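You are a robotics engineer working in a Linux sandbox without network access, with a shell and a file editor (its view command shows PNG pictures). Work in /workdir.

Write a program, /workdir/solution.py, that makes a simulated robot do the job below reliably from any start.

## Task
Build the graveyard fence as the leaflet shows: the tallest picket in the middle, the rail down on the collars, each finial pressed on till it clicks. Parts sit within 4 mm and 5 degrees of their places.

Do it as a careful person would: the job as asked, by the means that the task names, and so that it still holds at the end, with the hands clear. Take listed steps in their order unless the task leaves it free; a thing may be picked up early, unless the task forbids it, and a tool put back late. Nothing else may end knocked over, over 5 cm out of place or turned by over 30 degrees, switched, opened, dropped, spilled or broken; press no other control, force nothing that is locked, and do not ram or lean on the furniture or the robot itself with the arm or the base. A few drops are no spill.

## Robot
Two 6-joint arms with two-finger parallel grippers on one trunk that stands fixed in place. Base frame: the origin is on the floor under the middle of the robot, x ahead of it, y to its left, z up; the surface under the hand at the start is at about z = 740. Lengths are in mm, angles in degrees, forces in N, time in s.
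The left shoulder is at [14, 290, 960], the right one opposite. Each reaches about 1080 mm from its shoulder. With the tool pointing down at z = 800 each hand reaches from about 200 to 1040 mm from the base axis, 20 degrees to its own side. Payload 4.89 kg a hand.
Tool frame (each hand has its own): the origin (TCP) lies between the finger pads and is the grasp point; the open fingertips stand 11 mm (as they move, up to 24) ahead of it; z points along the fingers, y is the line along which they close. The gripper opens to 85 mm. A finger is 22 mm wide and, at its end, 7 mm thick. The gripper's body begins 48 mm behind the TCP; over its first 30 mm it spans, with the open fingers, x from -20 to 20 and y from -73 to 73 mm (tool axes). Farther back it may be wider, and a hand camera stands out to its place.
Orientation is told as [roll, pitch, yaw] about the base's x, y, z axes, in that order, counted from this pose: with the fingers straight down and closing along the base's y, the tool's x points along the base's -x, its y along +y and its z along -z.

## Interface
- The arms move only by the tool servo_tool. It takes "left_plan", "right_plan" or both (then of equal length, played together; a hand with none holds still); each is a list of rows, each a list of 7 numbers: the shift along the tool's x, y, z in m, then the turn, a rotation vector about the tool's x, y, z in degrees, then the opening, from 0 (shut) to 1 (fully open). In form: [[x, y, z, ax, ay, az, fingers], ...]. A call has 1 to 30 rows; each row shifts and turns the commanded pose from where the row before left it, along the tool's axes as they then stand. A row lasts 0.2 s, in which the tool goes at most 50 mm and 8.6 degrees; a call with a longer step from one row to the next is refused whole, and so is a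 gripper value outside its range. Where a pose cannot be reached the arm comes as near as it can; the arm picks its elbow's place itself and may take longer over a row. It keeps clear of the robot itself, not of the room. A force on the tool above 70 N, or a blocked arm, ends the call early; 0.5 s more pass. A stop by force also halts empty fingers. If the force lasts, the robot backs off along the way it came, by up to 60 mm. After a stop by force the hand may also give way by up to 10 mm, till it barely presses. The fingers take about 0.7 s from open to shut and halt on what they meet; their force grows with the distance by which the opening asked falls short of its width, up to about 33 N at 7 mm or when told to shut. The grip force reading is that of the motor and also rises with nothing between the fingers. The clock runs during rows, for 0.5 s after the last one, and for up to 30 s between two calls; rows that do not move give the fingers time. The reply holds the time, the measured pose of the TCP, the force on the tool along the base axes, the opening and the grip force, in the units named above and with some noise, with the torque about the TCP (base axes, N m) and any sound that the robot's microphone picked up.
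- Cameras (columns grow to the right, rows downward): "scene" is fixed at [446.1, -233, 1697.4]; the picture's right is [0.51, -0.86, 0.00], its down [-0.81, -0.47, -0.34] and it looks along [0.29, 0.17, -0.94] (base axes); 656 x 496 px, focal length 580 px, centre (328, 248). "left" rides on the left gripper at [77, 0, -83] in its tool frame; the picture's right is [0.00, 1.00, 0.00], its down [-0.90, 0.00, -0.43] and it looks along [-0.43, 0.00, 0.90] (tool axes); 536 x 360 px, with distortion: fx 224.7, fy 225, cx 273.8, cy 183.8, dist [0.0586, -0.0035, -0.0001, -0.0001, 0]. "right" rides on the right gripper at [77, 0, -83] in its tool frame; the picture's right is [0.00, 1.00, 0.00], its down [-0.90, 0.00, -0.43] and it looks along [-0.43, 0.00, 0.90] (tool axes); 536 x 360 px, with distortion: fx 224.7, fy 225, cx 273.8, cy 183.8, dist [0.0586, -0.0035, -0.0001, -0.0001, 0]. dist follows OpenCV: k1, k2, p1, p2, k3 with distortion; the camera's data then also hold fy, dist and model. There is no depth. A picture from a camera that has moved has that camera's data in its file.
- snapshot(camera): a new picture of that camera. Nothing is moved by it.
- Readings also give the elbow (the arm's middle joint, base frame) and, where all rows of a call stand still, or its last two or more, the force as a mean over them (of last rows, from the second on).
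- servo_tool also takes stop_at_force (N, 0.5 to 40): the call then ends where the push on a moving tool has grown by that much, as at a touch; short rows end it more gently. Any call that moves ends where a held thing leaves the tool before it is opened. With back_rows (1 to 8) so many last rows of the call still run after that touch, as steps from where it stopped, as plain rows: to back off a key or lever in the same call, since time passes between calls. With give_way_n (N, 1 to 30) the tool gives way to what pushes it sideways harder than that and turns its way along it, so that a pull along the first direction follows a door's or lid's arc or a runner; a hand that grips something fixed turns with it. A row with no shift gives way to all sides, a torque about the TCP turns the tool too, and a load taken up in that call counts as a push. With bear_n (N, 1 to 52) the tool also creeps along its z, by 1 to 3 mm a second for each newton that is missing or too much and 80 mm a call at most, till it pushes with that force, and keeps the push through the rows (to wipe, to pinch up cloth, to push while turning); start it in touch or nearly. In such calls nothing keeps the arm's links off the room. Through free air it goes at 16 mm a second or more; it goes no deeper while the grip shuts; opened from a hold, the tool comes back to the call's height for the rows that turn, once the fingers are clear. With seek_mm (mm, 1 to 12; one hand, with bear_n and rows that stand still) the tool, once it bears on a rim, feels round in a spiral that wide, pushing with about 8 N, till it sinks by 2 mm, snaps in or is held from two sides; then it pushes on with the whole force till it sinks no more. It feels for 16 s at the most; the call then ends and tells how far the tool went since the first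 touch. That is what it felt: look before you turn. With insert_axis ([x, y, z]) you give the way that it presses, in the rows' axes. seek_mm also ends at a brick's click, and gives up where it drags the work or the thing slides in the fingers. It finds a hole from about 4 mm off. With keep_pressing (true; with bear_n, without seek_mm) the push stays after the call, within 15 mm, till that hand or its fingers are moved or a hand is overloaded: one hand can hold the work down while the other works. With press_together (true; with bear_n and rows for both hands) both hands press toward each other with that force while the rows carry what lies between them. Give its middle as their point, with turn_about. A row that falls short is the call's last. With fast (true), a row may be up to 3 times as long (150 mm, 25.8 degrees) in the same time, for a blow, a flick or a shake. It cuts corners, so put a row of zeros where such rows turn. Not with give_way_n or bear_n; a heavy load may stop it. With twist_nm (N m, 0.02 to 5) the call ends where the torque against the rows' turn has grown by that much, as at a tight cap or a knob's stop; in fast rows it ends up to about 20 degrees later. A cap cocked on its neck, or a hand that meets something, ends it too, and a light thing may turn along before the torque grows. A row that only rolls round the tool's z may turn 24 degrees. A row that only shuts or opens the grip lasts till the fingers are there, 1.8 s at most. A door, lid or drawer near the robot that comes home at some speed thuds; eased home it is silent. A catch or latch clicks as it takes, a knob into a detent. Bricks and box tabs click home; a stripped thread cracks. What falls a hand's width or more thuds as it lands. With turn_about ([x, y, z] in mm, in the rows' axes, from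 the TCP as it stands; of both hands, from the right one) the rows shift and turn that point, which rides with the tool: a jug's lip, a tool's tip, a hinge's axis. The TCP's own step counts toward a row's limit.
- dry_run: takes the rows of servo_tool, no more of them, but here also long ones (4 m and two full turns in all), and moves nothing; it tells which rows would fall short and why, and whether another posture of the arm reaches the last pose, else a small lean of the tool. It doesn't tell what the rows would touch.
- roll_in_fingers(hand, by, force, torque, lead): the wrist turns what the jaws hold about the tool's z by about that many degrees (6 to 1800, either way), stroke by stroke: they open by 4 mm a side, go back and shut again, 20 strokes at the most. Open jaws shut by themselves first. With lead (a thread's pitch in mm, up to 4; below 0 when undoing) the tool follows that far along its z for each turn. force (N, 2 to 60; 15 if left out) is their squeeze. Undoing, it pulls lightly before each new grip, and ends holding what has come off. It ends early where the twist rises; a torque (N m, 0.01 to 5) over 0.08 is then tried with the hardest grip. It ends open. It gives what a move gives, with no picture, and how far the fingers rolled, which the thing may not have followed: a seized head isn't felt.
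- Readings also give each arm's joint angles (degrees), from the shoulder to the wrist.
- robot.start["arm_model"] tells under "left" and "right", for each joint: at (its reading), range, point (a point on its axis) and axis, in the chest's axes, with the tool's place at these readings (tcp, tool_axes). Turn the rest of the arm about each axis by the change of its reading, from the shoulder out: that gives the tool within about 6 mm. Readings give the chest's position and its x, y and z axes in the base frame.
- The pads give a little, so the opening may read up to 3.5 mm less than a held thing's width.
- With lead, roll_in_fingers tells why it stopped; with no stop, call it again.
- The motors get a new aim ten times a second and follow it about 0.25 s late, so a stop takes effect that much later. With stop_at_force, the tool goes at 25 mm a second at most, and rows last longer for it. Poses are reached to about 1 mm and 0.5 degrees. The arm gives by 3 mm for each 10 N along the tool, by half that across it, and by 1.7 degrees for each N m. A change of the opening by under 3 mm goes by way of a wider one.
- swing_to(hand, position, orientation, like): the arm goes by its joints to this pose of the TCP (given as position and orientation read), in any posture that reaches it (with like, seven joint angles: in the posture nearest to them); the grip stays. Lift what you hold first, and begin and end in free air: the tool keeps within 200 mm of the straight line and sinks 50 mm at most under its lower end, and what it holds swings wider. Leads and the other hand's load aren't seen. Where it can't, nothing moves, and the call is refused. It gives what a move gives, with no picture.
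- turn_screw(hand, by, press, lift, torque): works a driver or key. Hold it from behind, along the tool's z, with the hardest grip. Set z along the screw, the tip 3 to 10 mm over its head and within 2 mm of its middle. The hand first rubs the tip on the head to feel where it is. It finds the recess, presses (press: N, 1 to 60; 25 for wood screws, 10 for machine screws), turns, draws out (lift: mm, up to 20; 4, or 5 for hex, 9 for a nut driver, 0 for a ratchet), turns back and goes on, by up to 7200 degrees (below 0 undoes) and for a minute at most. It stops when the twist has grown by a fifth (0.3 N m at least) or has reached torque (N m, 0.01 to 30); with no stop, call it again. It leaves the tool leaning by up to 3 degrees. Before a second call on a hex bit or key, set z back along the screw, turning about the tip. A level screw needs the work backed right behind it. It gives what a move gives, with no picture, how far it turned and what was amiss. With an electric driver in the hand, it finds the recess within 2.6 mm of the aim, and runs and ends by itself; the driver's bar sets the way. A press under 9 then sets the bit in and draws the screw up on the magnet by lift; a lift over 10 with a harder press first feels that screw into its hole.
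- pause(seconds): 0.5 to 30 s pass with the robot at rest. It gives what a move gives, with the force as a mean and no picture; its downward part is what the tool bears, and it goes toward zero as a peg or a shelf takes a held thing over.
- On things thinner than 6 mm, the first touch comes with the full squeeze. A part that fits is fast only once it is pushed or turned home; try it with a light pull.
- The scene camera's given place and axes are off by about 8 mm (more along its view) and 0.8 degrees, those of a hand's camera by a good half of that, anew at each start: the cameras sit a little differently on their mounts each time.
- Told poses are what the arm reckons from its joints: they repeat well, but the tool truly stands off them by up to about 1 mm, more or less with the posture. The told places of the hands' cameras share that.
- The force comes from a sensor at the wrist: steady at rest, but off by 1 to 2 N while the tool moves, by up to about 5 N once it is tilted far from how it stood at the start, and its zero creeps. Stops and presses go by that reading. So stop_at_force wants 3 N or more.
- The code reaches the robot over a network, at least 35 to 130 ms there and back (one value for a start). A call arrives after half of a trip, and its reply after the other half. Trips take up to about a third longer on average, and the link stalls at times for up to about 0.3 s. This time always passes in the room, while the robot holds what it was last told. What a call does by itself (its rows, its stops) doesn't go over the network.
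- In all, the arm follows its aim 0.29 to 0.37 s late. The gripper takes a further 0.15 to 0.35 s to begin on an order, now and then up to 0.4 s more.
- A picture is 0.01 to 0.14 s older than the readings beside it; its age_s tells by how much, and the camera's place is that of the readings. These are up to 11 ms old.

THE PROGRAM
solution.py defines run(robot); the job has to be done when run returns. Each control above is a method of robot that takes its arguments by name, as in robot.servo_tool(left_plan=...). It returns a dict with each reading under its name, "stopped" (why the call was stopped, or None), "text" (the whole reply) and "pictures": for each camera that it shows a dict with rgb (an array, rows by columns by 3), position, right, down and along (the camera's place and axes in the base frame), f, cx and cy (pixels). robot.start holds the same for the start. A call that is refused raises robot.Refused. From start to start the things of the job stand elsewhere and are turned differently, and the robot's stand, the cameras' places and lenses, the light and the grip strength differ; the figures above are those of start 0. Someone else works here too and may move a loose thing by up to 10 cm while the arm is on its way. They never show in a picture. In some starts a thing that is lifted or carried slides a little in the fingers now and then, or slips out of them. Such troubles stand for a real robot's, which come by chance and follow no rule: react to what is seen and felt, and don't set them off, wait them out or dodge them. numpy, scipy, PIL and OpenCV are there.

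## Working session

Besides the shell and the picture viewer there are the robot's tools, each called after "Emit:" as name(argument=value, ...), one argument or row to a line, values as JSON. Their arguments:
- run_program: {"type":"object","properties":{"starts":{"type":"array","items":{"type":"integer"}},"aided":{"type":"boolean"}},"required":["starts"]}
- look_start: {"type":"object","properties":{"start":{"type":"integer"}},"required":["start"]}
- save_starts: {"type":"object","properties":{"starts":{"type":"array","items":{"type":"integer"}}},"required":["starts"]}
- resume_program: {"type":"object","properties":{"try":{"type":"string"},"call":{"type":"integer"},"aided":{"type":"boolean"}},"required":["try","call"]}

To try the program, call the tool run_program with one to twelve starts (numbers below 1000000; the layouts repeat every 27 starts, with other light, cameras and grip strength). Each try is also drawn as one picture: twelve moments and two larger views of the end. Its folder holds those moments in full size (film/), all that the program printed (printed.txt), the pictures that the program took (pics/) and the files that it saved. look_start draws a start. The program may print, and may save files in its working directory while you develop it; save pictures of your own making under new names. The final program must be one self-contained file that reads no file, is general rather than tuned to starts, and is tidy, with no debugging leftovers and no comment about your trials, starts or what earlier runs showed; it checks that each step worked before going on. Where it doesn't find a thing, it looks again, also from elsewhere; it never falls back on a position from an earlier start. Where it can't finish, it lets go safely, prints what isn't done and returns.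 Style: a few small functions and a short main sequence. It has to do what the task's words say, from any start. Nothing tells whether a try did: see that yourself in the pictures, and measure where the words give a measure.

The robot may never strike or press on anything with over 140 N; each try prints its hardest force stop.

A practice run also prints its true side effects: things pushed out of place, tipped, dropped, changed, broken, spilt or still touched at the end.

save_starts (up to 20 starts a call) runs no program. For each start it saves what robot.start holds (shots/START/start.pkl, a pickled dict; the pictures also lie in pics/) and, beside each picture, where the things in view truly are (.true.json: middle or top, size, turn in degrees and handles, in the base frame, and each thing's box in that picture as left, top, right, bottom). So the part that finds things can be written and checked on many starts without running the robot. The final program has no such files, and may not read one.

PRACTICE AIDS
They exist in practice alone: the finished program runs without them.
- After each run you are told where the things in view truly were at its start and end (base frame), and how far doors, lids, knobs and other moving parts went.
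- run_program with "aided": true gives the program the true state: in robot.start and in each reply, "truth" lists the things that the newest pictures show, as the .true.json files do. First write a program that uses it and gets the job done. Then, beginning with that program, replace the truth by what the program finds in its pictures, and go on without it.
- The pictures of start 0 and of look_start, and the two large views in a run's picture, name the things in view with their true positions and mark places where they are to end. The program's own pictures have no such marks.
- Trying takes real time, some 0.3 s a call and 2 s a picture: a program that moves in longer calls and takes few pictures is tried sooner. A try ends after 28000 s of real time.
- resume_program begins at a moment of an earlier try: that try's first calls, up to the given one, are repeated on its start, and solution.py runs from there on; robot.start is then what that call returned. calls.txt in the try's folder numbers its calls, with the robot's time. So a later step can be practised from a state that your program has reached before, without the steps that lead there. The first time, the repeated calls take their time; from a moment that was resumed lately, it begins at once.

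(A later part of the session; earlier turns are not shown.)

```bash
cd /workdir && sed -n 860,1270p solution.py
```

```text
    def others(self, *parts):
        return [part for part in self.fence + self.loose if part not in parts]

    def obstacles(self, *but):
        parts = self.others(*but) + [part for part in self.rack if part not in but]
        return KDTree(np.vstack([self.clutter, *(part.skin for part in parts)]))

    def park(self, arm):
        spot = shift(420, np.sign(arm.base[1]) * 540, 1100) @ POINT_DOWN
        if apart(arm.pose, spot)[0] > 20:
            arm.follow(*route(arm, spot, self.obstacles()))

    def travel(self, arm, goal):
        """Takes one hand to a pose, with the other arm out of its way."""
        for other in self.arms:
            if other is not arm:
                self.park(other)
        arm.follow(*route(arm, goal, self.obstacles()))

    def photograph(self):
        """Pictures of the whole table, from somewhat different places each time."""
        offset = turn("z", 140 * self.surveys)[:2, 0] * 45 * (self.surveys > 0)
        self.surveys += 1
        views = []
        for arm in self.arms:
            for spot in SURVEY_SPOTS[arm.side]:
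                lean = turn("y", -5 if spot[0] > 700 else 0)
                self.travel(arm, shift(*(spot + offset), SURVEY_HEIGHT) @ lean @ POINT_DOWN)
                arm.grip(FULL_OPENING)
                views.append(arm.look())
        return views

    def viewpoint(self, arm, target, distance, spin, slope):
        """A free pose, close to the one asked for, from which the hand camera sees a point."""
        aim, obstacles = shift(*target) @ turn("z", heading(target - arm.base) * 0.8), self.obstacles()
        for extra in range(16):
            tool = (aim @ turn("y", -min(slope + 4 * extra, 68)) @ POINT_DOWN @ turn("z", spin)
                    @ shift(-35, 0, -distance - 8 * extra))
            if arm.strain(tool) < 1.2 and clearance(arm, tool, FULL_OPENING, obstacles, BOARD_Z) > 25:
                return tool
        raise Setback(f"the {arm.side} hand cannot get a view")

    def calibrate(self, arm):
        """Finds where the camera really sits on the hand, from views of the sill all round."""
        views = []
        for setting in (210, 0, 5), (160, -60, 20), (130, 0, 45), (160, 60, 20):
            self.travel(arm, self.viewpoint(arm, self.sill.middle, *setting))
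            views.append(arm.look())
        arm.mount = arm.told_mount
        hits, misses = fit(self.sill, views, (10, 10, 0.7, 0.1, 0.1, 3),
                           mount_leeway=(5, 5, 8, 0.7, 0.7, 0.7), reaches=(24, 16, 10, 6, 3, 2, 2))
        if hits < 400 + 4 * misses:
            raise Setback(f"the {arm.side} camera's views of the sill disagree")
        arm.calibrated = True

    def move_fence(self, pose):
        for part in self.fence[::-1]:
            part.pose = pose @ inverse(self.sill.pose) @ part.pose

    def track_sill(self, views):
        """Brings the place of the fence up to date; tells whether the sill is still about there.

        Since its holes repeat, it must not fit better one hole further along."""
        trials = [Part("sill", self.sill.pose @ shift(along)) for along in (0, -PITCH, PITCH)]
        counts = [fit(trial, views, (2, 2, 0.7, 0.1, 0.1, 0.7), self.others(self.sill), reaches=(8, 4, 2, 2))
                  for trial in trials]
        merits = [hits - misses for hits, misses in counts]
        if not convincing(counts[0]) or merits[0] < max(merits) - 10:
            return False
        self.move_fence(trials[0].pose)
        return True

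    def find_sill(self, views):
        """Looks for the sill all over the table, and keeps its ends the way round they were."""
        for arm in reversed(self.arms):
            for sill in find_parts(["sill"], [view for view in views if view.arm is arm], ()):
                self.sill = self.sill or Part("sill", turn("z", 90))
                yaw = heading(sill.pose[:, 0] * np.sign(sill.pose[:, 0] @ self.sill.pose[:, 0]))
                self.move_fence(shift(*sill.pose[:2, 3], TABLE_Z) @ turn("z", yaw))
                self.track_sill(views)
                return
        if not (self.sill and self.track_sill(views)):
            raise Setback("the sill is not in sight")

    def inspect(self, views, step):
        """Notes whether the views show a step as done. A part that may not be home yet counts as loose."""
        place, was_built, rated = self.sill.pose @ seat(*step), self.built.get(step), []
        for height in [0] if was_built else np.arange(0, ENTRY[step[0].split()[-1]] + 6, 12):
            part = Part(step[0], raised(place, height))
            hits, misses = fit(part, views, (1, 1, 4, 2, 2, 0.5), self.others(was_built), part.pose,
                               reaches=(6, 3, 2))
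            rated.append((misses - hits, part))
        doubt, part = min(rated, key=by_cost)
        if was_built:
            if doubt > 40:
                del self.built[step]
        elif doubt < -20:
            if part.name != "finial" and abs(part.skin[:, 2] - Part(part.name, place).skin[:, 2]).max() < 3:
                self.built[step] = Part(part.name, place)
            else:
                self.loose.append(part)

    def look_at(self, step, distance, slope):
        """A view of a step's place, by the nearer hand."""
        place = carry(self.sill.pose @ seat(*step), 50 * UP)
        arm = min(self.arms, key=lambda arm: abs(place[1] - arm.base[1]))
        self.travel(arm, self.viewpoint(arm, place, distance, 0, slope))
        arm.grip(FULL_OPENING)
        return arm.look()

    def review(self, views):
        """Checks what is built, and has a close look at the place that comes next."""
        for step in STEPS:
            if step not in self.built:
                views = [*views, self.look_at(step, 210, 30)]
            self.inspect(views, step)
            if step not in self.built:
                return

    def lean(self, views, hole):
        """How far the top of a picket stands off its place, as it has some play in its hole."""
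        name = PICKET_FOR_HOLE[hole]
        place, top = self.sill.pose @ seat(name, hole), PICKET_LENGTH[name] * UP
        post, others = Part(name, place), self.others(self.built[name, hole])
        if not convincing(fit(post, views, (0.5, 0.5, 0.3, 0.8, 0.8, 0), others, place)):
            raise Setback(f"the {name} no longer stands where it did")
        return (carry(post.pose, top) - carry(place, top))[:2]

    def survey(self):
        """Looks for the sill, for every part and for whatever else is in the way."""
        views = self.photograph()
        self.loose = []
        self.find_sill(views)
        for arm in self.arms:
            if not arm.calibrated:
                self.clutter = find_clutter(views, self.fence)
                self.calibrate(arm)
        self.review(views)
        wanted = [name for name, _ in self.missing]
        searches = [(0, self.others())]
        if self.surveys > 1:
            searches += [(height, self.others(self.sill)) for height in (0, 30)]
        self.loose += find_parts(wanted[len(self.loose):], views, self.others(), searches)
        self.rack = self.rack or [Part("rack", likenesses(part, part.pose)[0][1]) for part in self.loose
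                                  if part.kind == "picket" and abs(part.middle[2] - RACK_Z) < 3]
        self.clutter, self.free_spots = find_clutter(views, self.others()), find_free_spots(views)


# ---------------------------------------------------------------- handling

HANDY_SPOT = (560, -80)


def confirm(bench, part, views):
    """Measures a loose part anew from close by."""
    before, tilt = part.middle, 0 if part.upright else 2
    for chosen in views[-1:], views:
        counts = fit(part, chosen, (4, 4, 1, tilt, tilt, 3), bench.others(part))
        if not (convincing(counts) and shows_colours(part, views)) or length_of(part.middle - before) > 8:
            raise Setback(f"the {part.name} is no longer where it was")


def check_hold(bench, arm, view):
    """Measures how the load sits in the fingers now, since it may have slid."""
    load = view.load[0]
    counts = fit(load, [view], (3, 0.7, 3, 2, 3, 2), bench.others(), view.tool @ shift(z=15),
                 reaches=(20, 12, 6, 3, 2, 2))
    if not convincing(counts):
        raise Setback(f"the {load.name} does not sit in the fingers as it should")
    arm.hold = inverse(view.tool) @ load.pose


def close_on(bench, arm, part, grasp, views):
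    """Slides the open fingers over a part and shuts them. If they land on wood, they stay just above it."""
    if arm.follow(part.pose @ grasp, step=5, stop_at_force=6):
        short = apart(arm.pose, part.pose @ grasp)[0]
        if short > 7:
            raise Setback(f"the fingers met something at the {part.name}")
        grasp = grasp @ shift(z=-short - 1)
    confirm(bench, part, [*views, arm.look()])
    arm.settle(part.pose @ grasp)
    arm.load, arm.hold = part, inverse(grasp)
    arm.grip(0)
    if not arm.holding:
        raise Setback(f"the fingers missed the {part.name}")


def take(bench, plan):
    """Goes to a part, makes sure that it is still there, and grips it."""
    arm, part, grasp = plan.arm, plan.part, plan.grasp
    part.pose, arm.held_width = plan.start, grasp.width
    arm.failed_grasps.append(part.pose @ grasp.pose)
    arm.grip(grasp.width + PLAY)
    bench.travel(arm, grasp.approach(part.pose)[2])
    views = [arm.look()]
    confirm(bench, part, views)
    bench.loose.remove(part)
    arm.follow(grasp.approach(part.pose)[1], step=20)
    try:
        close_on(bench, arm, part, grasp.pose, views)
    except Setback:
        release(arm)
        raise
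    arm.failed_grasps.pop()


def release(arm):
    arm.load = None
    arm.grip(arm.held_width + PLAY)
    arm.follow(arm.pose @ shift(z=-STANDOFF), step=20)


def set_down(bench, arm, pose):
    """Lowers the load at a place till it is borne, and lets go."""
    part, tool = arm.load, pose @ inverse(arm.hold)
    bench.travel(arm, raised(tool, 25))
    if not arm.follow(raised(tool, -20), step=4, stop_at_force=4):
        raise Setback(f"nothing bears the {part.name} there")
    part.pose = arm.pose @ arm.hold
    release(arm)
    bench.loose.append(part)


def resting_places(bench, part, plans):
    """Poses in which a part could be left, clear of all else: where its like has been, or on bare wood."""
    spots, obstacles = KDTree(bench.free_spots), bench.obstacles(part, *bench.rack)
    from_all, from_sill = (40, 110) if part.kind == "finial" else (8, 20)

    def clear(pose):
        moved = Part(part.name, pose)
        return (obstacles.query(moved.skin[::5])[0].min() > from_all
                and bench.sill.distance(moved.skin).min() > from_sill
                and all(plan.room(moved) > 20 for plan in plans))

    yield from filter(clear, (old.pose for old in bench.vacated if old.name == part.name))
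    nearby = sorted(bench.free_spots, key=lambda spot: np.hypot(*(spot - HANDY_SPOT)))[:500]
    lying = [turn("z", yaw) @ rest for rest in RESTS[part.name][-1:] for yaw in (0, -90, 90)]
    as_it_is = [turn("z", yaw) @ part.pose for yaw in (0, -45, 45)]
    for rest in RESTS[part.name][:-1] + lying + as_it_is:
        skin = Part(part.name, rest).skin
        centred, chosen = shift(*-skin[:, :2].mean(axis=0), BOARD_Z - skin[:, 2].min()), []
        for spot in nearby:
            if (len(chosen) < 2 and all(np.hypot(*(spot - other)) > 60 for other in chosen)
                    and spots.query(carry(centred, skin[::5])[:, :2] + spot)[0].max() < 35
                    and clear(shift(*spot) @ centred @ rest)):
                chosen.append(spot)
                yield shift(*spot) @ centred @ rest


def set_aside(bench, part, place=None, plans=()):
    """Moves a part out of the way of some plans, or to where it can be taken for its place from.

    Tells whether that could be done."""
    for goal in resting_places(bench, part, plans):
        plan = plan_move(bench, [part], goal, fetching=True)
        if plan.arm and (place is None or plan_move(bench, [Part(part.name, goal)], place, [part]).cost < 6):
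            take(bench, plan)
            plan.arm.follow(raised(plan.arm.pose, LIFT), step=12)
            set_down(bench, plan.arm, plan.goal)
            return True
    return False


def perched(part, place):
    """Whether a loose part already sits over its place in the fence."""
    return np.hypot(*(part.pose - place)[:2, 3]) < 6 and abs(part.pose[2, 2]) > 0.95


def choose_plan(bench, name, place):
    """A plan to bring a part to its place. What stands in the way, or lies badly, is first moved."""
    for moves_left in 3, 2, 1, 0:
        parts = [part for part in bench.loose if part.name == name]
        if not parts:
            raise Setback(f"no {name} is in sight")
        parts = [part for part in parts if perched(part, place)] or parts
        finials = [part for part in bench.loose if part.name == "finial"]
        plan = plan_move(bench, parts, place)
        free = plan_move(bench, parts, place, finials) if moves_left and plan.cost > 4 else plan
        if free.cost + 3.5 < plan.cost:
            hindrance = min((part for part in finials if part is not free.part), key=free.room)
            if set_aside(bench, hindrance, plans=[free]):
                continue
        if plan.arm:
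            return plan
        if not (moves_left and any(set_aside(bench, part, place) for part in parts)):
            raise Setback(f"the {name} cannot be brought to its place")


def lower(arm, seated):
    """Lowers the load towards the tool pose at which it is seated; tells whether it went home."""
    def short():
        return arm.pose[2, 3] - seated[2, 3]

    arm.heard = ""
    arm.follow(raised(seated, -4), step=5, stop_at_force=12)
    if arm.load.kind == "finial" and "snap" not in arm.heard and short() < SOCKET_DEPTH - 6:
        arm.follow(raised(seated, -8), step=3, stop_at_force=25)
    return "snap" in arm.heard or short() < 3


def install(bench, step, arm, goal):
    """Brings the load home into its place; the goal is given in the sill's frame."""
    part, entry = arm.load, ENTRY[arm.load.kind]
    views, lean = [], np.zeros(2)

    def tool(height, offset=(0, 0)):
        return shift(*(lean + offset), height) @ bench.sill.pose @ goal @ inverse(arm.hold)

    def measure():
        views.append(arm.look())
        check_hold(bench, arm, views[-1])
        if not bench.track_sill(views) and part.kind != "finial":
            raise Setback("the sill is no longer where it was")

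    bench.travel(arm, tool(entry + 15, (-50, 0)))
    measure()
    for offset in (0, 0), (0, 0), (-2, 0), (2, 0), (0, -2), (0, 2):
        arm.follow(tool(entry + (30 if part.kind == "finial" else 10)), step=15)
        measure()
        if part.kind == "finial":
            lean[:] = bench.lean(views[-1:], step[1])
        arm.follow(tool(entry + 3, offset), step=15)
        arm.settle(tool(entry + 3, offset))
        if lower(arm, tool(0, offset)):
            if np.hypot(*(lean + offset)) > 1:
                arm.follow(shift(*-(lean + offset)) @ arm.pose)
            return
        arm.follow(tool(entry + 5, offset), step=10)
    raise Setback(f"the {part.name} does not go home")


def build(bench, step):
    """Does one step of the leaflet and checks it. A part that is halfway home is finished there."""
    place = bench.sill.pose @ seat(*step)
    plan = choose_plan(bench, step[0], place)
    arm, part, goal = plan.arm, plan.part, inverse(bench.sill.pose) @ plan.goal
    take(bench, plan)
    above = part.pose[2, 3] - place[2, 3]
    if not perched(part, place):
        bench.vacated.append(Part(part.name, part.pose))
        arm.follow(raised(arm.pose, LIFT), step=12)
        install(bench, step, arm, goal)
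    elif part.kind != "finial" or not lower(arm, raised(arm.pose, -above)):
        arm.follow(raised(arm.pose, ENTRY[part.kind] + 20 - above), step=8)
        install(bench, step, arm, goal)
    release(arm)
    if part.kind == "finial":
        bench.built[step] = Part(part.name, bench.sill.pose @ seat(*step))
    bench.inspect([arm.look()], step)
    if step not in bench.built:
        raise Setback(f"the {part.name} does not sit right")


def clear_around_sill(bench):
    """Fetches finials that the fence would put out of reach."""
    for part in [part for part in bench.loose if part.name == "finial"]:
        along, across, height = carry(inverse(bench.sill.pose), part.middle)
        shut_in = across * bench.sill.pose[0, 1] > (-70 if part.upright else -110)
        if shut_in and abs(along) < SILL[0] / 2 + 70 and height < 2 * SILL[2]:
            set_aside(bench, part)


def empty_hands(bench):
    """Puts what a hand still holds back where it came from."""
    for arm in bench.arms:
        if arm.holding:
            set_down(bench, arm, arm.load.pose)
        elif arm.load:
            release(arm)


def stand_back(bench):
    """Takes the hands well clear and looks the whole fence over."""
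    bench.review([bench.look_at(("rail", 0), 260, 50)])
    if bench.missing:
        raise Setback("the fence does not stand as it was built")


def assemble(bench):
    """Takes stock, then does the steps that are still missing, in their order."""
    empty_hands(bench)
    bench.survey()
    clear_around_sill(bench)
    for step in bench.missing:
        build(bench, step)
    stand_back(bench)


def withdraw(bench):
    empty_hands(bench)
    for arm in bench.arms:
        bench.park(arm)


def persist(job, bench, attempts):
    for _ in range(attempts):
        try:
            return job(bench)
        except Setback as setback:
            print("Setback:", setback)


def run(robot):
    bench = Bench(robot)
    persist(assemble, bench, ATTEMPTS)
    if bench.missing:
        persist(withdraw, bench, 3)
        print("Not done:", ", ".join(f"{name} at hole {hole + 3}" for name, hole in bench.missing))
    else:
        print("The fence is built.")
```

Emit:
run_program(
  starts=[1010,1011,1012,1013,1014,1015,1016,1017,1018],
  aided=false,
)

```text
start 1010: the program ran to its end; ended at 472 s after 236 calls; force stops 0; side effects: none; picture: runs/025_start1010/film.png
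truly, at the start (base frame, mm): fence sill middle [885.0, -93.0, 760.0], turned 92.0 degrees; short picket middle [664.0, 205.0, 765.0], turned -93.0 degrees; medium picket middle [671.0, 104.0, 765.0], turned -93.0 degrees; tall picket middle [691.0, 253.0, 765.0], turned -93.0 degrees; medium picket middle [674.0, 154.0, 765.0], turned -93.0 degrees; short picket middle [656.0, 55.0, 765.0], turned -93.0 degrees; fence rail middle [734.0, -153.0, 764.0], turned -93.0 degrees; finial middle [594.0, -140.0, 777.0], turned 165.0 degrees; finial middle [524.0, -125.0, 768.0], turned 159.0 degrees; finial middle [665.0, -25.0, 777.0], turned 31.0 degrees; finial middle [513.0, -48.0, 768.0], turned -179.0 degrees; finial middle [656.0, -227.0, 777.0], turned -135.0 degrees; parts board middle [676.0, -11.0, 752.0], turned -93.0 degrees; blue jeans middle [720.0, 428.0, 804.0], its own corners (two of the hem, then the upper outer ends) [[676.0, 343.0, 807.0], [652.0, 365.0, 808.0], [815.0, 410.0, 812.0], [813.0, 397.0, 819.0]], the middle of its top edge [821.0, 519.0, 809.0], 25% lying open; orange t-shirt middle [701.0, -472.0, 793.0], its own corners (two of the hem, then the upper outer ends) [[822.0, -451.0, 795.0], [818.0, -516.0, 790.0], [731.0, -543.0, 791.0], [736.0, -400.0, 793.0]], the middle of its top edge [827.0, -472.0, 789.0], 27% lying open; folded blue jeans middle [711.0, 429.0, 779.0], turned -89.0 degrees
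truly, at the end (base frame, mm): fence sill middle [885.0, -93.0, 760.0], turned 92.0 degrees; short picket middle [889.0, -225.0, 831.0], turned -93.0 degrees; medium picket middle [882.0, -27.0, 844.0], turned -118.0 degrees; tall picket middle [885.0, -93.0, 857.0], turned -117.0 degrees; medium picket middle [887.0, -159.0, 844.0], turned -94.0 degrees; short picket middle [879.0, 39.0, 831.0], turned -105.0 degrees; fence rail middle [884.0, -93.0, 864.0], turned -88.0 degrees; finial middle [889.0, -225.0, 926.0], turned 161.0 degrees; finial middle [882.0, -27.0, 951.0], turned 156.0 degrees; finial middle [885.0, -93.0, 976.0], turned 29.0 degrees; finial middle [887.0, -159.0, 951.0], turned 179.0 degrees; finial middle [879.0, 39.0, 926.0], turned -115.0 degrees; parts board middle [676.0, -11.0, 752.0], turned -93.0 degrees; blue jeans middle [720.0, 428.0, 804.0], its own corners (two of the hem, then the upper outer ends) [[676.0, 343.0, 807.0], [652.0, 365.0, 808.0], [815.0, 410.0, 812.0], [813.0, 397.0, 819.0]], the middle of its top edge [821.0, 519.0, 809.0], 25% lying open; leaflet middle [1065.0, -66.0, 873.0], turned -90.0 degrees; folded blue jeans middle [711.0, 429.0, 779.0], turned -89.0 degrees
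The fence is built.

start 1011: the program ran to its end; ended at 472 s after 231 calls; force stops 0; side effects: none; picture: runs/025_start1011/film.png
truly, at the start (base frame, mm): fence sill middle [788.0, -236.0, 760.0], turned -87.0 degrees; short picket middle [568.0, 122.0, 765.0], turned -89.0 degrees; medium picket middle [582.0, 22.0, 765.0], turned -89.0 degrees; tall picket middle [592.0, 172.0, 765.0], turned -89.0 degrees; medium picket middle [581.0, 72.0, 765.0], turned -89.0 degrees; short picket middle [570.0, -28.0, 765.0], turned -89.0 degrees; fence rail middle [669.0, -262.0, 764.0], turned 81.0 degrees; finial middle [593.0, -142.0, 777.0], turned -94.0 degrees; finial middle [541.0, -110.0, 777.0], turned 72.0 degrees; finial middle [538.0, -392.0, 777.0], turned -153.0 degrees; finial middle [507.0, -264.0, 777.0], turned -89.0 degrees; finial middle [485.0, -158.0, 777.0], turned -150.0 degrees; blue jeans middle [670.0, 329.0, 804.0], its own corners (two of the hem, then the upper outer ends) [[626.0, 243.0, 807.0], [602.0, 266.0, 808.0], [765.0, 310.0, 812.0], [763.0, 297.0, 819.0]], the middle of its top edge [771.0, 419.0, 809.0], 25% lying open; folded blue jeans middle [661.0, 329.0, 779.0], turned -89.0 degrees; parts board middle [594.0, -93.0, 752.0], turned -89.0 degrees; folded blue jeans middle [667.0, 339.0, 753.0], turned -91.0 degrees
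truly, at the end (base frame, mm): fence sill middle [788.0, -236.0, 760.0], turned -87.0 degrees; short picket middle [782.0, -104.0, 831.0], turned -118.0 degrees; medium picket middle [791.0, -302.0, 844.0], turned -93.0 degrees; tall picket middle [788.0, -235.0, 856.0], turned -141.0 degrees; medium picket middle [785.0, -170.0, 844.0], turned -93.0 degrees; short picket middle [794.0, -368.0, 831.0], turned -93.0 degrees; fence rail middle [789.0, -236.0, 864.0], turned -88.0 degrees; finial middle [785.0, -170.0, 951.0], turned -84.0 degrees; finial middle [794.0, -368.0, 926.0], turned 45.0 degrees; finial middle [791.0, -302.0, 951.0], turned -120.0 degrees; finial middle [788.0, -235.0, 976.0], turned -56.0 degrees; finial middle [782.0, -104.0, 926.0], turned -141.0 degrees; parts board middle [594.0, -93.0, 752.0], turned -89.0 degrees; orange t-shirt middle [652.0, -571.0, 793.0], its own corners (two of the hem, then the upper outer ends) [[772.0, -551.0, 795.0], [768.0, -616.0, 790.0], [681.0, -642.0, 791.0], [686.0, -500.0, 793.0]], the middle of its top edge [777.0, -572.0, 789.0], 27% lying open; blue jeans middle [670.0, 329.0, 804.0], its own corners (two of the hem, then the upper outer ends) [[626.0, 243.0, 807.0], [602.0, 266.0, 808.0], [765.0, 310.0, 812.0], [763.0, 297.0, 819.0]], the middle of its top edge [771.0, 419.0, 809.0], 25% lying open
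The fence is built.

start 1012: the program ran to its end; ended at 476 s after 234 calls; force stops 0; side effects: none; picture: runs/025_start1012/film.png
truly, at the start (base frame, mm): fence sill middle [814.0, -12.0, 760.0], turned -90.0 degrees; short picket middle [588.0, 202.0, 765.0], turned -90.0 degrees; medium picket middle [600.0, 101.0, 765.0], turned -90.0 degrees; tall picket middle [613.0, 251.0, 765.0], turned -90.0 degrees; medium picket middle [600.0, 151.0, 765.0], turned -90.0 degrees; short picket middle [587.0, 52.0, 765.0], turned -90.0 degrees; fence rail middle [674.0, -153.0, 764.0], turned -90.0 degrees; finial middle [597.0, -69.0, 777.0], turned -73.0 degrees; finial middle [500.0, -9.0, 777.0], turned 143.0 degrees; finial middle [619.0, -4.0, 777.0], turned 79.0 degrees; finial middle [557.0, -266.0, 777.0], turned -167.0 degrees; finial middle [722.0, -225.0, 777.0], turned 78.0 degrees; orange t-shirt middle [651.0, -472.0, 793.0], its own corners (two of the hem, then the upper outer ends) [[772.0, -451.0, 795.0], [768.0, -516.0, 790.0], [681.0, -543.0, 791.0], [686.0, -400.0, 793.0]], the middle of its top edge [777.0, -472.0, 789.0], 27% lying open; folded orange t-shirt middle [661.0, -478.0, 771.0], turned -89.0 degrees; folded orange t-shirt middle [669.0, -473.0, 750.0], turned -91.0 degrees; parts board middle [610.0, -14.0, 752.0], turned -90.0 degrees
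truly, at the end (base frame, mm): fence sill middle [814.0, -12.0, 760.0], turned -90.0 degrees; short picket middle [813.0, -145.0, 831.0], turned -95.0 degrees; medium picket middle [814.0, 53.0, 844.0], turned -108.0 degrees; tall picket middle [815.0, -12.0, 857.0], turned -120.0 degrees; medium picket middle [814.0, -79.0, 844.0], turned -95.0 degrees; short picket middle [814.0, 120.0, 831.0], turned -83.0 degrees; fence rail middle [814.0, -13.0, 864.0], turned -90.0 degrees; finial middle [814.0, 53.0, 951.0], turned -77.0 degrees; finial middle [814.0, -79.0, 951.0], turned 126.0 degrees; finial middle [816.0, -12.0, 976.0], turned 51.0 degrees; finial middle [814.0, 119.0, 926.0], turned -148.0 degrees; finial middle [813.0, -145.0, 926.0], turned 98.0 degrees; parts board middle [610.0, -13.0, 752.0], turned -90.0 degrees; blue jeans middle [670.0, 428.0, 804.0], its own corners (two of the hem, then the upper outer ends) [[626.0, 343.0, 807.0], [602.0, 365.0, 808.0], [765.0, 410.0, 812.0], [763.0, 397.0, 819.0]], the middle of its top edge [771.0, 519.0, 809.0], 25% lying open; folded blue jeans middle [661.0, 429.0, 779.0], turned -89.0 degrees; folded blue jeans middle [667.0, 439.0, 753.0], turned -91.0 degrees
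The fence is built.

start 1013: the program ran to its end; ended at 501 s after 235 calls; force stops 0; side effects: none; picture: runs/025_start1013/film.png
truly, at the start (base frame, mm): fence sill middle [885.0, -83.0, 760.0], turned -91.0 degrees; short picket middle [680.0, 95.0, 765.0], turned -90.0 degrees; medium picket middle [693.0, -5.0, 765.0], turned -90.0 degrees; tall picket middle [705.0, 145.0, 765.0], turned -90.0 degrees; medium picket middle [693.0, 45.0, 765.0], turned -90.0 degrees; short picket middle [681.0, -55.0, 765.0], turned -90.0 degrees; fence rail middle [769.0, -259.0, 764.0], turned -90.0 degrees; finial middle [687.0, -158.0, 777.0], turned 21.0 degrees; finial middle [708.0, -399.0, 777.0], turned 62.0 degrees; finial middle [576.0, -240.0, 768.0], turned 90.0 degrees; finial middle [620.0, -297.0, 777.0], turned -59.0 degrees; finial middle [619.0, -129.0, 777.0], turned -169.0 degrees; blue jeans middle [770.0, 329.0, 804.0], its own corners (two of the hem, then the upper outer ends) [[726.0, 243.0, 807.0], [702.0, 266.0, 808.0], [865.0, 310.0, 812.0], [863.0, 297.0, 819.0]], the middle of its top edge [871.0, 419.0, 809.0], 25% lying open; folded blue jeans middle [761.0, 329.0, 779.0], turned -89.0 degrees; orange t-shirt middle [752.0, -571.0, 793.0], its own corners (two of the hem, then the upper outer ends) [[872.0, -550.0, 795.0], [868.0, -616.0, 790.0], [781.0, -642.0, 791.0], [786.0, -500.0, 793.0]], the middle of its top edge [877.0, -572.0, 789.0], 27% lying open; folded blue jeans middle [767.0, 339.0, 753.0], turned -91.0 degrees
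truly, at the end (base frame, mm): fence sill middle [885.0, -83.0, 760.0], turned -91.0 degrees; short picket middle [887.0, 49.0, 831.0], turned -85.0 degrees; medium picket middle [886.0, -17.0, 844.0], turned -108.0 degrees; tall picket middle [885.0, -83.0, 856.0], turned -109.0 degrees; medium picket middle [884.0, -149.0, 844.0], turned -95.0 degrees; short picket middle [883.0, -215.0, 831.0], turned -97.0 degrees; fence rail middle [885.0, -84.0, 864.0], turned 89.0 degrees; finial middle [884.0, -149.0, 951.0], turned 26.0 degrees; finial middle [887.0, 49.0, 926.0], turned 93.0 degrees; finial middle [886.0, -17.0, 951.0], turned 108.0 degrees; finial middle [883.0, -215.0, 926.0], turned -39.0 degrees; finial middle [885.0, -83.0, 976.0], turned -163.0 degrees; parts board middle [704.0, -120.0, 752.0], turned -90.0 degrees; leaflet middle [1066.0, -42.0, 873.0], turned -92.0 degrees
The fence is built.

start 1014: the program ran to its end; ended at 639 s after 303 calls; force stops 0; side effects: none; picture: runs/025_start1014/film.png
truly, at the start (base frame, mm): fence sill middle [944.0, -165.0, 760.0], turned -88.0 degrees; short picket middle [702.0, 109.0, 765.0], turned -87.0 degrees; medium picket middle [719.0, 9.0, 765.0], turned -87.0 degrees; tall picket middle [724.0, 160.0, 765.0], turned -87.0 degrees; medium picket middle [717.0, 59.0, 765.0], turned -87.0 degrees; short picket middle [709.0, -41.0, 765.0], turned -87.0 degrees; fence rail middle [808.0, -241.0, 764.0], turned -87.0 degrees; finial middle [567.0, -378.0, 768.0], turned 131.0 degrees; finial middle [726.0, -324.0, 777.0], turned -115.0 degrees; finial middle [667.0, -354.0, 777.0], turned -114.0 degrees; finial middle [624.0, -108.0, 777.0], turned -153.0 degrees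; finial middle [753.0, -269.0, 777.0], turned -119.0 degrees; blue jeans middle [770.0, 328.0, 804.0], its own corners (two of the hem, then the upper outer ends) [[726.0, 243.0, 807.0], [702.0, 265.0, 808.0], [865.0, 310.0, 812.0], [863.0, 297.0, 819.0]], the middle of its top edge [871.0, 419.0, 809.0], 25% lying open; folded blue jeans middle [761.0, 329.0, 779.0], turned -89.0 degrees; folded blue jeans middle [767.0, 339.0, 753.0], turned -91.0 degrees; parts board middle [736.0, -105.0, 752.0], turned -87.0 degrees
truly, at the end (base frame, mm): fence sill middle [944.0, -165.0, 760.0], turned -88.0 degrees; short picket middle [939.0, -33.0, 831.0], turned -106.0 degrees; medium picket middle [941.0, -99.0, 844.0], turned -118.0 degrees; tall picket middle [944.0, -165.0, 857.0], turned -118.0 degrees; medium picket middle [946.0, -231.0, 844.0], turned -83.0 degrees; short picket middle [949.0, -297.0, 831.0], turned -130.0 degrees; fence rail middle [943.0, -165.0, 864.0], turned -88.0 degrees; finial middle [939.0, -33.0, 926.0], turned 163.0 degrees; finial middle [941.0, -99.0, 951.0], turned -81.0 degrees; finial middle [949.0, -297.0, 926.0], turned -106.0 degrees; finial middle [945.0, -165.0, 976.0], turned -156.0 degrees; finial middle [946.0, -231.0, 951.0], turned -110.0 degrees; parts board middle [736.0, -104.0, 752.0], turned -87.0 degrees; leaflet middle [1110.0, -95.0, 873.0], turned -90.0 degrees
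Setback: the medium picket is no longer where it was
The fence is built.

start 1015: the program ran to its end; ended at 1140 s after 478 calls; force stops 0; side effects: none; picture: runs/025_start1015/film.png
truly, at the start (base frame, mm): fence sill middle [749.0, -185.0, 760.0], turned 87.0 degrees; short picket middle [530.0, 45.0, 765.0], turned -90.0 degrees; medium picket middle [543.0, -55.0, 765.0], turned -90.0 degrees; tall picket middle [555.0, 95.0, 765.0], turned -90.0 degrees; medium picket middle [543.0, -5.0, 765.0], turned -90.0 degrees; short picket middle [531.0, -105.0, 765.0], turned -90.0 degrees; fence rail middle [619.0, -309.0, 764.0], turned -90.0 degrees; finial middle [474.0, -190.0, 777.0], turned 28.0 degrees; finial middle [566.0, -189.0, 777.0], turned 60.0 degrees; finial middle [418.0, -365.0, 768.0], turned 9.0 degrees; finial middle [484.0, -283.0, 777.0], turned -19.0 degrees; finial middle [525.0, -432.0, 777.0], turned -63.0 degrees; blue jeans middle [620.0, 279.0, 804.0], its own corners (two of the hem, then the upper outer ends) [[576.0, 193.0, 807.0], [552.0, 215.0, 808.0], [715.0, 260.0, 812.0], [713.0, 247.0, 819.0]], the middle of its top edge [721.0, 369.0, 809.0], 25% lying open; folded blue jeans middle [611.0, 279.0, 779.0], turned -89.0 degrees; parts board middle [554.0, -170.0, 752.0], turned -90.0 degrees; orange t-shirt middle [602.0, -621.0, 793.0], its own corners (two of the hem, then the upper outer ends) [[722.0, -601.0, 795.0], [718.0, -666.0, 790.0], [631.0, -692.0, 791.0], [636.0, -550.0, 793.0]], the middle of its top edge [727.0, -622.0, 789.0], 27% lying open
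truly, at the end (base frame, mm): fence sill middle [749.0, -185.0, 760.0], turned 87.0 degrees; short picket middle [743.0, -317.0, 831.0], turned -86.0 degrees; medium picket middle [746.0, -252.0, 844.0], turned -75.0 degrees; tall picket middle [750.0, -185.0, 856.0], turned -123.0 degrees; medium picket middle [752.0, -119.0, 844.0], turned -86.0 degrees; short picket middle [755.0, -54.0, 831.0], turned -85.0 degrees; fence rail middle [749.0, -186.0, 864.0], turned -93.0 degrees; finial middle [743.0, -317.0, 926.0], turned 44.0 degrees; finial middle [755.0, -54.0, 926.0], turned 64.0 degrees; finial middle [746.0, -252.0, 951.0], turned 110.0 degrees; finial middle [168.0, -62.0, 58.0], turned 91.0 degrees; finial middle [752.0, -119.0, 951.0], turned 1.0 degrees; orange t-shirt middle [602.0, -621.0, 793.0], its own corners (two of the hem, then the upper outer ends) [[722.0, -601.0, 795.0], [718.0, -666.0, 790.0], [631.0, -692.0, 791.0], [636.0, -550.0, 793.0]], the middle of its top edge [727.0, -622.0, 789.0], 27% lying open; folded orange t-shirt middle [611.0, -628.0, 771.0], turned -89.0 degrees; folded orange t-shirt middle [620.0, -623.0, 750.0], turned -91.0 degrees; blue jeans middle [620.0, 279.0, 804.0], its own corners (two of the hem, then the upper outer ends) [[576.0, 193.0, 807.0], [552.0, 215.0, 808.0], [715.0, 260.0, 812.0], [713.0, 247.0, 819.0]], the middle of its top edge [721.0, 369.0, 809.0], 25% lying open
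Setback: stopped in row 1 (right hand): the held thing left the tool; the commanded pose is now the measured one
Setback: no finial is in sight
Setback: no finial is in sight
Setback: no finial is in sight
Setback: no finial is in sight
Setback: no finial is in sight
Setback: no finial is in sight
Setback: no finial is in sight
Setback: no finial is in sight
Setback: no finial is in sight
Setback: no finial is in sight
Setback: no finial is in sight
Setback: no finial is in sight
Setback: no finial is in sight
Setback: no finial is in sight
Not done: finial at hole 3

start 1016: the program ran to its end; ended at 1925 s after 727 calls; force stops 0; side effects: none; picture: runs/025_start1016/film.png
truly, at the start (base frame, mm): fence sill middle [785.0, -39.0, 760.0], turned -91.0 degrees; short picket middle [580.0, 195.0, 765.0], turned -90.0 degrees; medium picket middle [593.0, 95.0, 765.0], turned -90.0 degrees; tall picket middle [605.0, 245.0, 765.0], turned -90.0 degrees; medium picket middle [593.0, 145.0, 765.0], turned -90.0 degrees; short picket middle [580.0, 45.0, 765.0], turned -90.0 degrees; fence rail middle [669.0, -159.0, 764.0], turned -90.0 degrees; finial middle [496.0, -86.0, 777.0], turned -49.0 degrees; finial middle [866.0, 24.0, 768.0], turned 60.0 degrees; finial middle [474.0, -32.0, 768.0], turned -159.0 degrees; finial middle [489.0, -367.0, 768.0], turned -53.0 degrees; finial middle [611.0, -30.0, 777.0], turned -134.0 degrees; orange t-shirt middle [652.0, -471.0, 793.0], its own corners (two of the hem, then the upper outer ends) [[772.0, -451.0, 795.0], [768.0, -516.0, 790.0], [681.0, -542.0, 791.0], [686.0, -400.0, 793.0]], the middle of its top edge [777.0, -472.0, 789.0], 27% lying open; folded orange t-shirt middle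 [661.0, -478.0, 771.0], turned -89.0 degrees; blue jeans middle [670.0, 429.0, 804.0], its own corners (two of the hem, then the upper outer ends) [[626.0, 343.0, 807.0], [602.0, 366.0, 808.0], [765.0, 410.0, 812.0], [763.0, 397.0, 819.0]], the middle of its top edge [771.0, 519.0, 809.0], 25% lying open; folded orange t-shirt middle [669.0, -473.0, 750.0], turned -91.0 degrees
truly, at the end (base frame, mm): fence sill middle [786.0, -39.0, 760.0], turned -91.0 degrees; short picket middle [786.0, -39.0, 831.0], turned -136.0 degrees; medium picket middle [785.0, -105.0, 844.0], turned -69.0 degrees; tall picket middle [789.0, 93.0, 856.0], turned -69.0 degrees; medium picket middle [788.0, 27.0, 844.0], turned -114.0 degrees; short picket middle [783.0, -171.0, 831.0], turned -91.0 degrees; fence rail middle [785.0, -39.0, 864.0], turned -91.0 degrees; finial middle [731.0, 63.0, 752.0], turned 175.0 degrees; finial middle [592.0, 75.0, 761.0], turned 113.0 degrees; finial middle [556.0, 131.0, 761.0], turned 139.0 degrees; finial middle [622.0, 46.0, 767.0], turned 104.0 degrees; finial middle [595.0, 143.0, 761.0], turned -16.0 degrees; orange t-shirt middle [652.0, -471.0, 793.0], its own corners (two of the hem, then the upper outer ends) [[772.0, -451.0, 795.0], [768.0, -516.0, 790.0], [681.0, -542.0, 791.0], [686.0, -400.0, 793.0]], the middle of its top edge [777.0, -472.0, 789.0], 27% lying open; blue jeans middle [670.0, 429.0, 804.0], its own corners (two of the hem, then the upper outer ends) [[626.0, 343.0, 807.0], [602.0, 366.0, 808.0], [765.0, 410.0, 812.0], [763.0, 397.0, 819.0]], the middle of its top edge [771.0, 519.0, 809.0], 25% lying open; folded orange t-shirt middle [661.0, -478.0, 771.0], turned -89.0 degrees; folded orange t-shirt middle [669.0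, -473.0, 750.0], turned -91.0 degrees
Setback: the short picket does not go home
Setback: the finial does not sit right
Setback: the finial does not sit right
Setback: stopped in row 12 (left hand): the held thing left the tool; the commanded pose is now the measured one
Setback: the finial does not sit right
Setback: the finial does not sit right
Setback: the finial does not sit in the fingers as it should
Setback: the finial does not sit right
Setback: the finial does not sit right
Setback: the fingers met something at the finial
Setback: the fingers met something at the finial
Setback: the finial is no longer where it was
Setback: the fingers met something at the finial
Setback: the fingers missed the finial
Setback: the fingers missed the finial
Not done: finial at hole 5, finial at hole 1, finial at hole 4, finial at hole 2, finial at hole 3

start 1017: the program ran to its end; ended at 469 s after 237 calls; force stops 0; side effects: none; picture: runs/025_start1017/film.png
truly, at the start (base frame, mm): fence sill middle [869.0, -100.0, 760.0], turned -99.0 degrees; short picket middle [630.0, 145.0, 765.0], turned -90.0 degrees; medium picket middle [643.0, 45.0, 765.0], turned -90.0 degrees; tall picket middle [655.0, 195.0, 765.0], turned -90.0 degrees; medium picket middle [643.0, 95.0, 765.0], turned -90.0 degrees; short picket middle [630.0, -5.0, 765.0], turned -90.0 degrees; fence rail middle [526.0, -215.0, 752.0], turned -90.0 degrees; finial middle [669.0, -297.0, 777.0], turned -112.0 degrees; finial middle [582.0, -319.0, 777.0], turned -14.0 degrees; finial middle [515.0, -7.0, 768.0], turned -19.0 degrees; finial middle [745.0, -216.0, 777.0], turned 51.0 degrees; finial middle [671.0, -206.0, 777.0], turned 44.0 degrees; blue jeans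 middle [720.0, 379.0, 804.0], its own corners (two of the hem, then the upper outer ends) [[676.0, 293.0, 807.0], [652.0, 316.0, 808.0], [815.0, 360.0, 812.0], [813.0, 347.0, 819.0]], the middle of its top edge [821.0, 469.0, 809.0], 25% lying open; folded blue jeans middle [711.0, 379.0, 779.0], turned -89.0 degrees; folded blue jeans middle [717.0, 389.0, 753.0], turned -91.0 degrees; orange t-shirt middle [702.0, -521.0, 793.0], its own corners (two of the hem, then the upper outer ends) [[822.0, -501.0, 795.0], [818.0, -566.0, 790.0], [731.0, -592.0, 791.0], [736.0, -450.0, 793.0]], the middle of its top edge [827.0, -522.0, 789.0], 27% lying open
truly, at the end (base frame, mm): fence sill middle [869.0, -100.0, 760.0], turned -99.0 degrees; short picket middle [848.0, -231.0, 831.0], turned -104.0 degrees; medium picket middle [880.0, -35.0, 844.0], turned -105.0 degrees; tall picket middle [870.0, -100.0, 857.0], turned -118.0 degrees; medium picket middle [859.0, -165.0, 844.0], turned -106.0 degrees; short picket middle [890.0, 30.0, 831.0], turned -104.0 degrees; fence rail middle [869.0, -100.0, 864.0], turned 81.0 degrees; finial middle [848.0, -231.0, 926.0], turned -102.0 degrees; finial middle [890.0, 30.0, 926.0], turned -5.0 degrees; finial middle [870.0, -100.0, 976.0], turned -34.0 degrees; finial middle [880.0, -35.0, 951.0], turned 49.0 degrees; finial middle [859.0, -165.0, 951.0], turned 42.0 degrees; parts board middle [654.0, -70.0, 752.0], turned -90.0 degrees; blue jeans middle [720.0, 379.0, 804.0], its own corners (two of the hem, then the upper outer ends) [[676.0, 293.0, 807.0], [652.0, 316.0, 808.0], [815.0, 360.0, 812.0], [813.0, 347.0, 819.0]], the middle of its top edge [821.0, 469.0, 809.0], 25% lying open
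The fence is built.

start 1018: the program ran to its end; ended at 494 s after 243 calls; force stops 0; side effects: none; picture: runs/025_start1018/film.png
truly, at the start (base frame, mm): fence sill middle [769.0, -53.0, 760.0], turned -85.0 degrees; short picket middle [537.0, 155.0, 765.0], turned -92.0 degrees; medium picket middle [547.0, 55.0, 765.0], turned -92.0 degrees; tall picket middle [563.0, 205.0, 765.0], turned -92.0 degrees; medium picket middle [548.0, 105.0, 765.0], turned -92.0 degrees; short picket middle [533.0, 5.0, 765.0], turned -92.0 degrees; fence rail middle [627.0, -231.0, 764.0], turned -80.0 degrees; finial middle [451.0, -242.0, 777.0], turned 31.0 degrees; finial middle [668.0, -6.0, 777.0], turned 71.0 degrees; finial middle [447.0, -52.0, 777.0], turned -11.0 degrees; finial middle [440.0, -168.0, 777.0], turned -94.0 degrees; finial middle [536.0, -327.0, 777.0], turned 36.0 degrees; orange t-shirt middle [602.0, -521.0, 793.0], its own corners (two of the hem, then the upper outer ends) [[722.0, -501.0, 795.0], [718.0, -566.0, 790.0], [631.0, -592.0, 791.0], [636.0, -450.0, 793.0]], the middle of its top edge [727.0, -522.0, 789.0], 27% lying open; folded orange t-shirt middle [611.0, -528.0, 771.0], turned -89.0 degrees; blue jeans middle [620.0, 379.0, 804.0], its own corners (two of the hem, then the upper outer ends) [[576.0, 293.0, 807.0], [552.0, 315.0, 808.0], [715.0, 360.0, 812.0], [713.0, 347.0, 819.0]], the middle of its top edge [721.0, 469.0, 809.0], 25% lying open; folded orange t-shirt middle [620.0, -523.0, 750.0], turned -91.0 degrees
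truly, at the end (base frame, mm): fence sill middle [769.0, -53.0, 760.0], turned -85.0 degrees; short picket middle [758.0, 79.0, 831.0], turned -103.0 degrees; medium picket middle [775.0, -118.0, 844.0], turned -90.0 degrees; tall picket middle [769.0, -53.0, 857.0], turned -91.0 degrees; medium picket middle [763.0, 13.0, 844.0], turned -102.0 degrees; short picket middle [781.0, -184.0, 831.0], turned -80.0 degrees; fence rail middle [769.0, -53.0, 864.0], turned -85.0 degrees; finial middle [770.0, -53.0, 976.0], turned 92.0 degrees; finial middle [758.0, 79.0, 926.0], turned 82.0 degrees; finial middle [763.0, 13.0, 951.0], turned -12.0 degrees; finial middle [775.0, -118.0, 951.0], turned -60.0 degrees; finial middle [781.0, -184.0, 926.0], turned 71.0 degrees; parts board middle [554.0, -60.0, 752.0], turned -92.0 degrees; blue jeans middle [620.0, 379.0, 804.0], its own corners (two of the hem, then the upper outer ends) [[576.0, 293.0, 807.0], [552.0, 315.0, 808.0], [715.0, 360.0, 812.0], [713.0, 347.0, 819.0]], the middle of its top edge [721.0, 469.0, 809.0], 25% lying open; folded blue jeans middle [611.0, 379.0, 779.0], turned -89.0 degrees; folded blue jeans middle [617.0, 389.0, 753.0], turned -91.0 degrees
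The fence is built.
```

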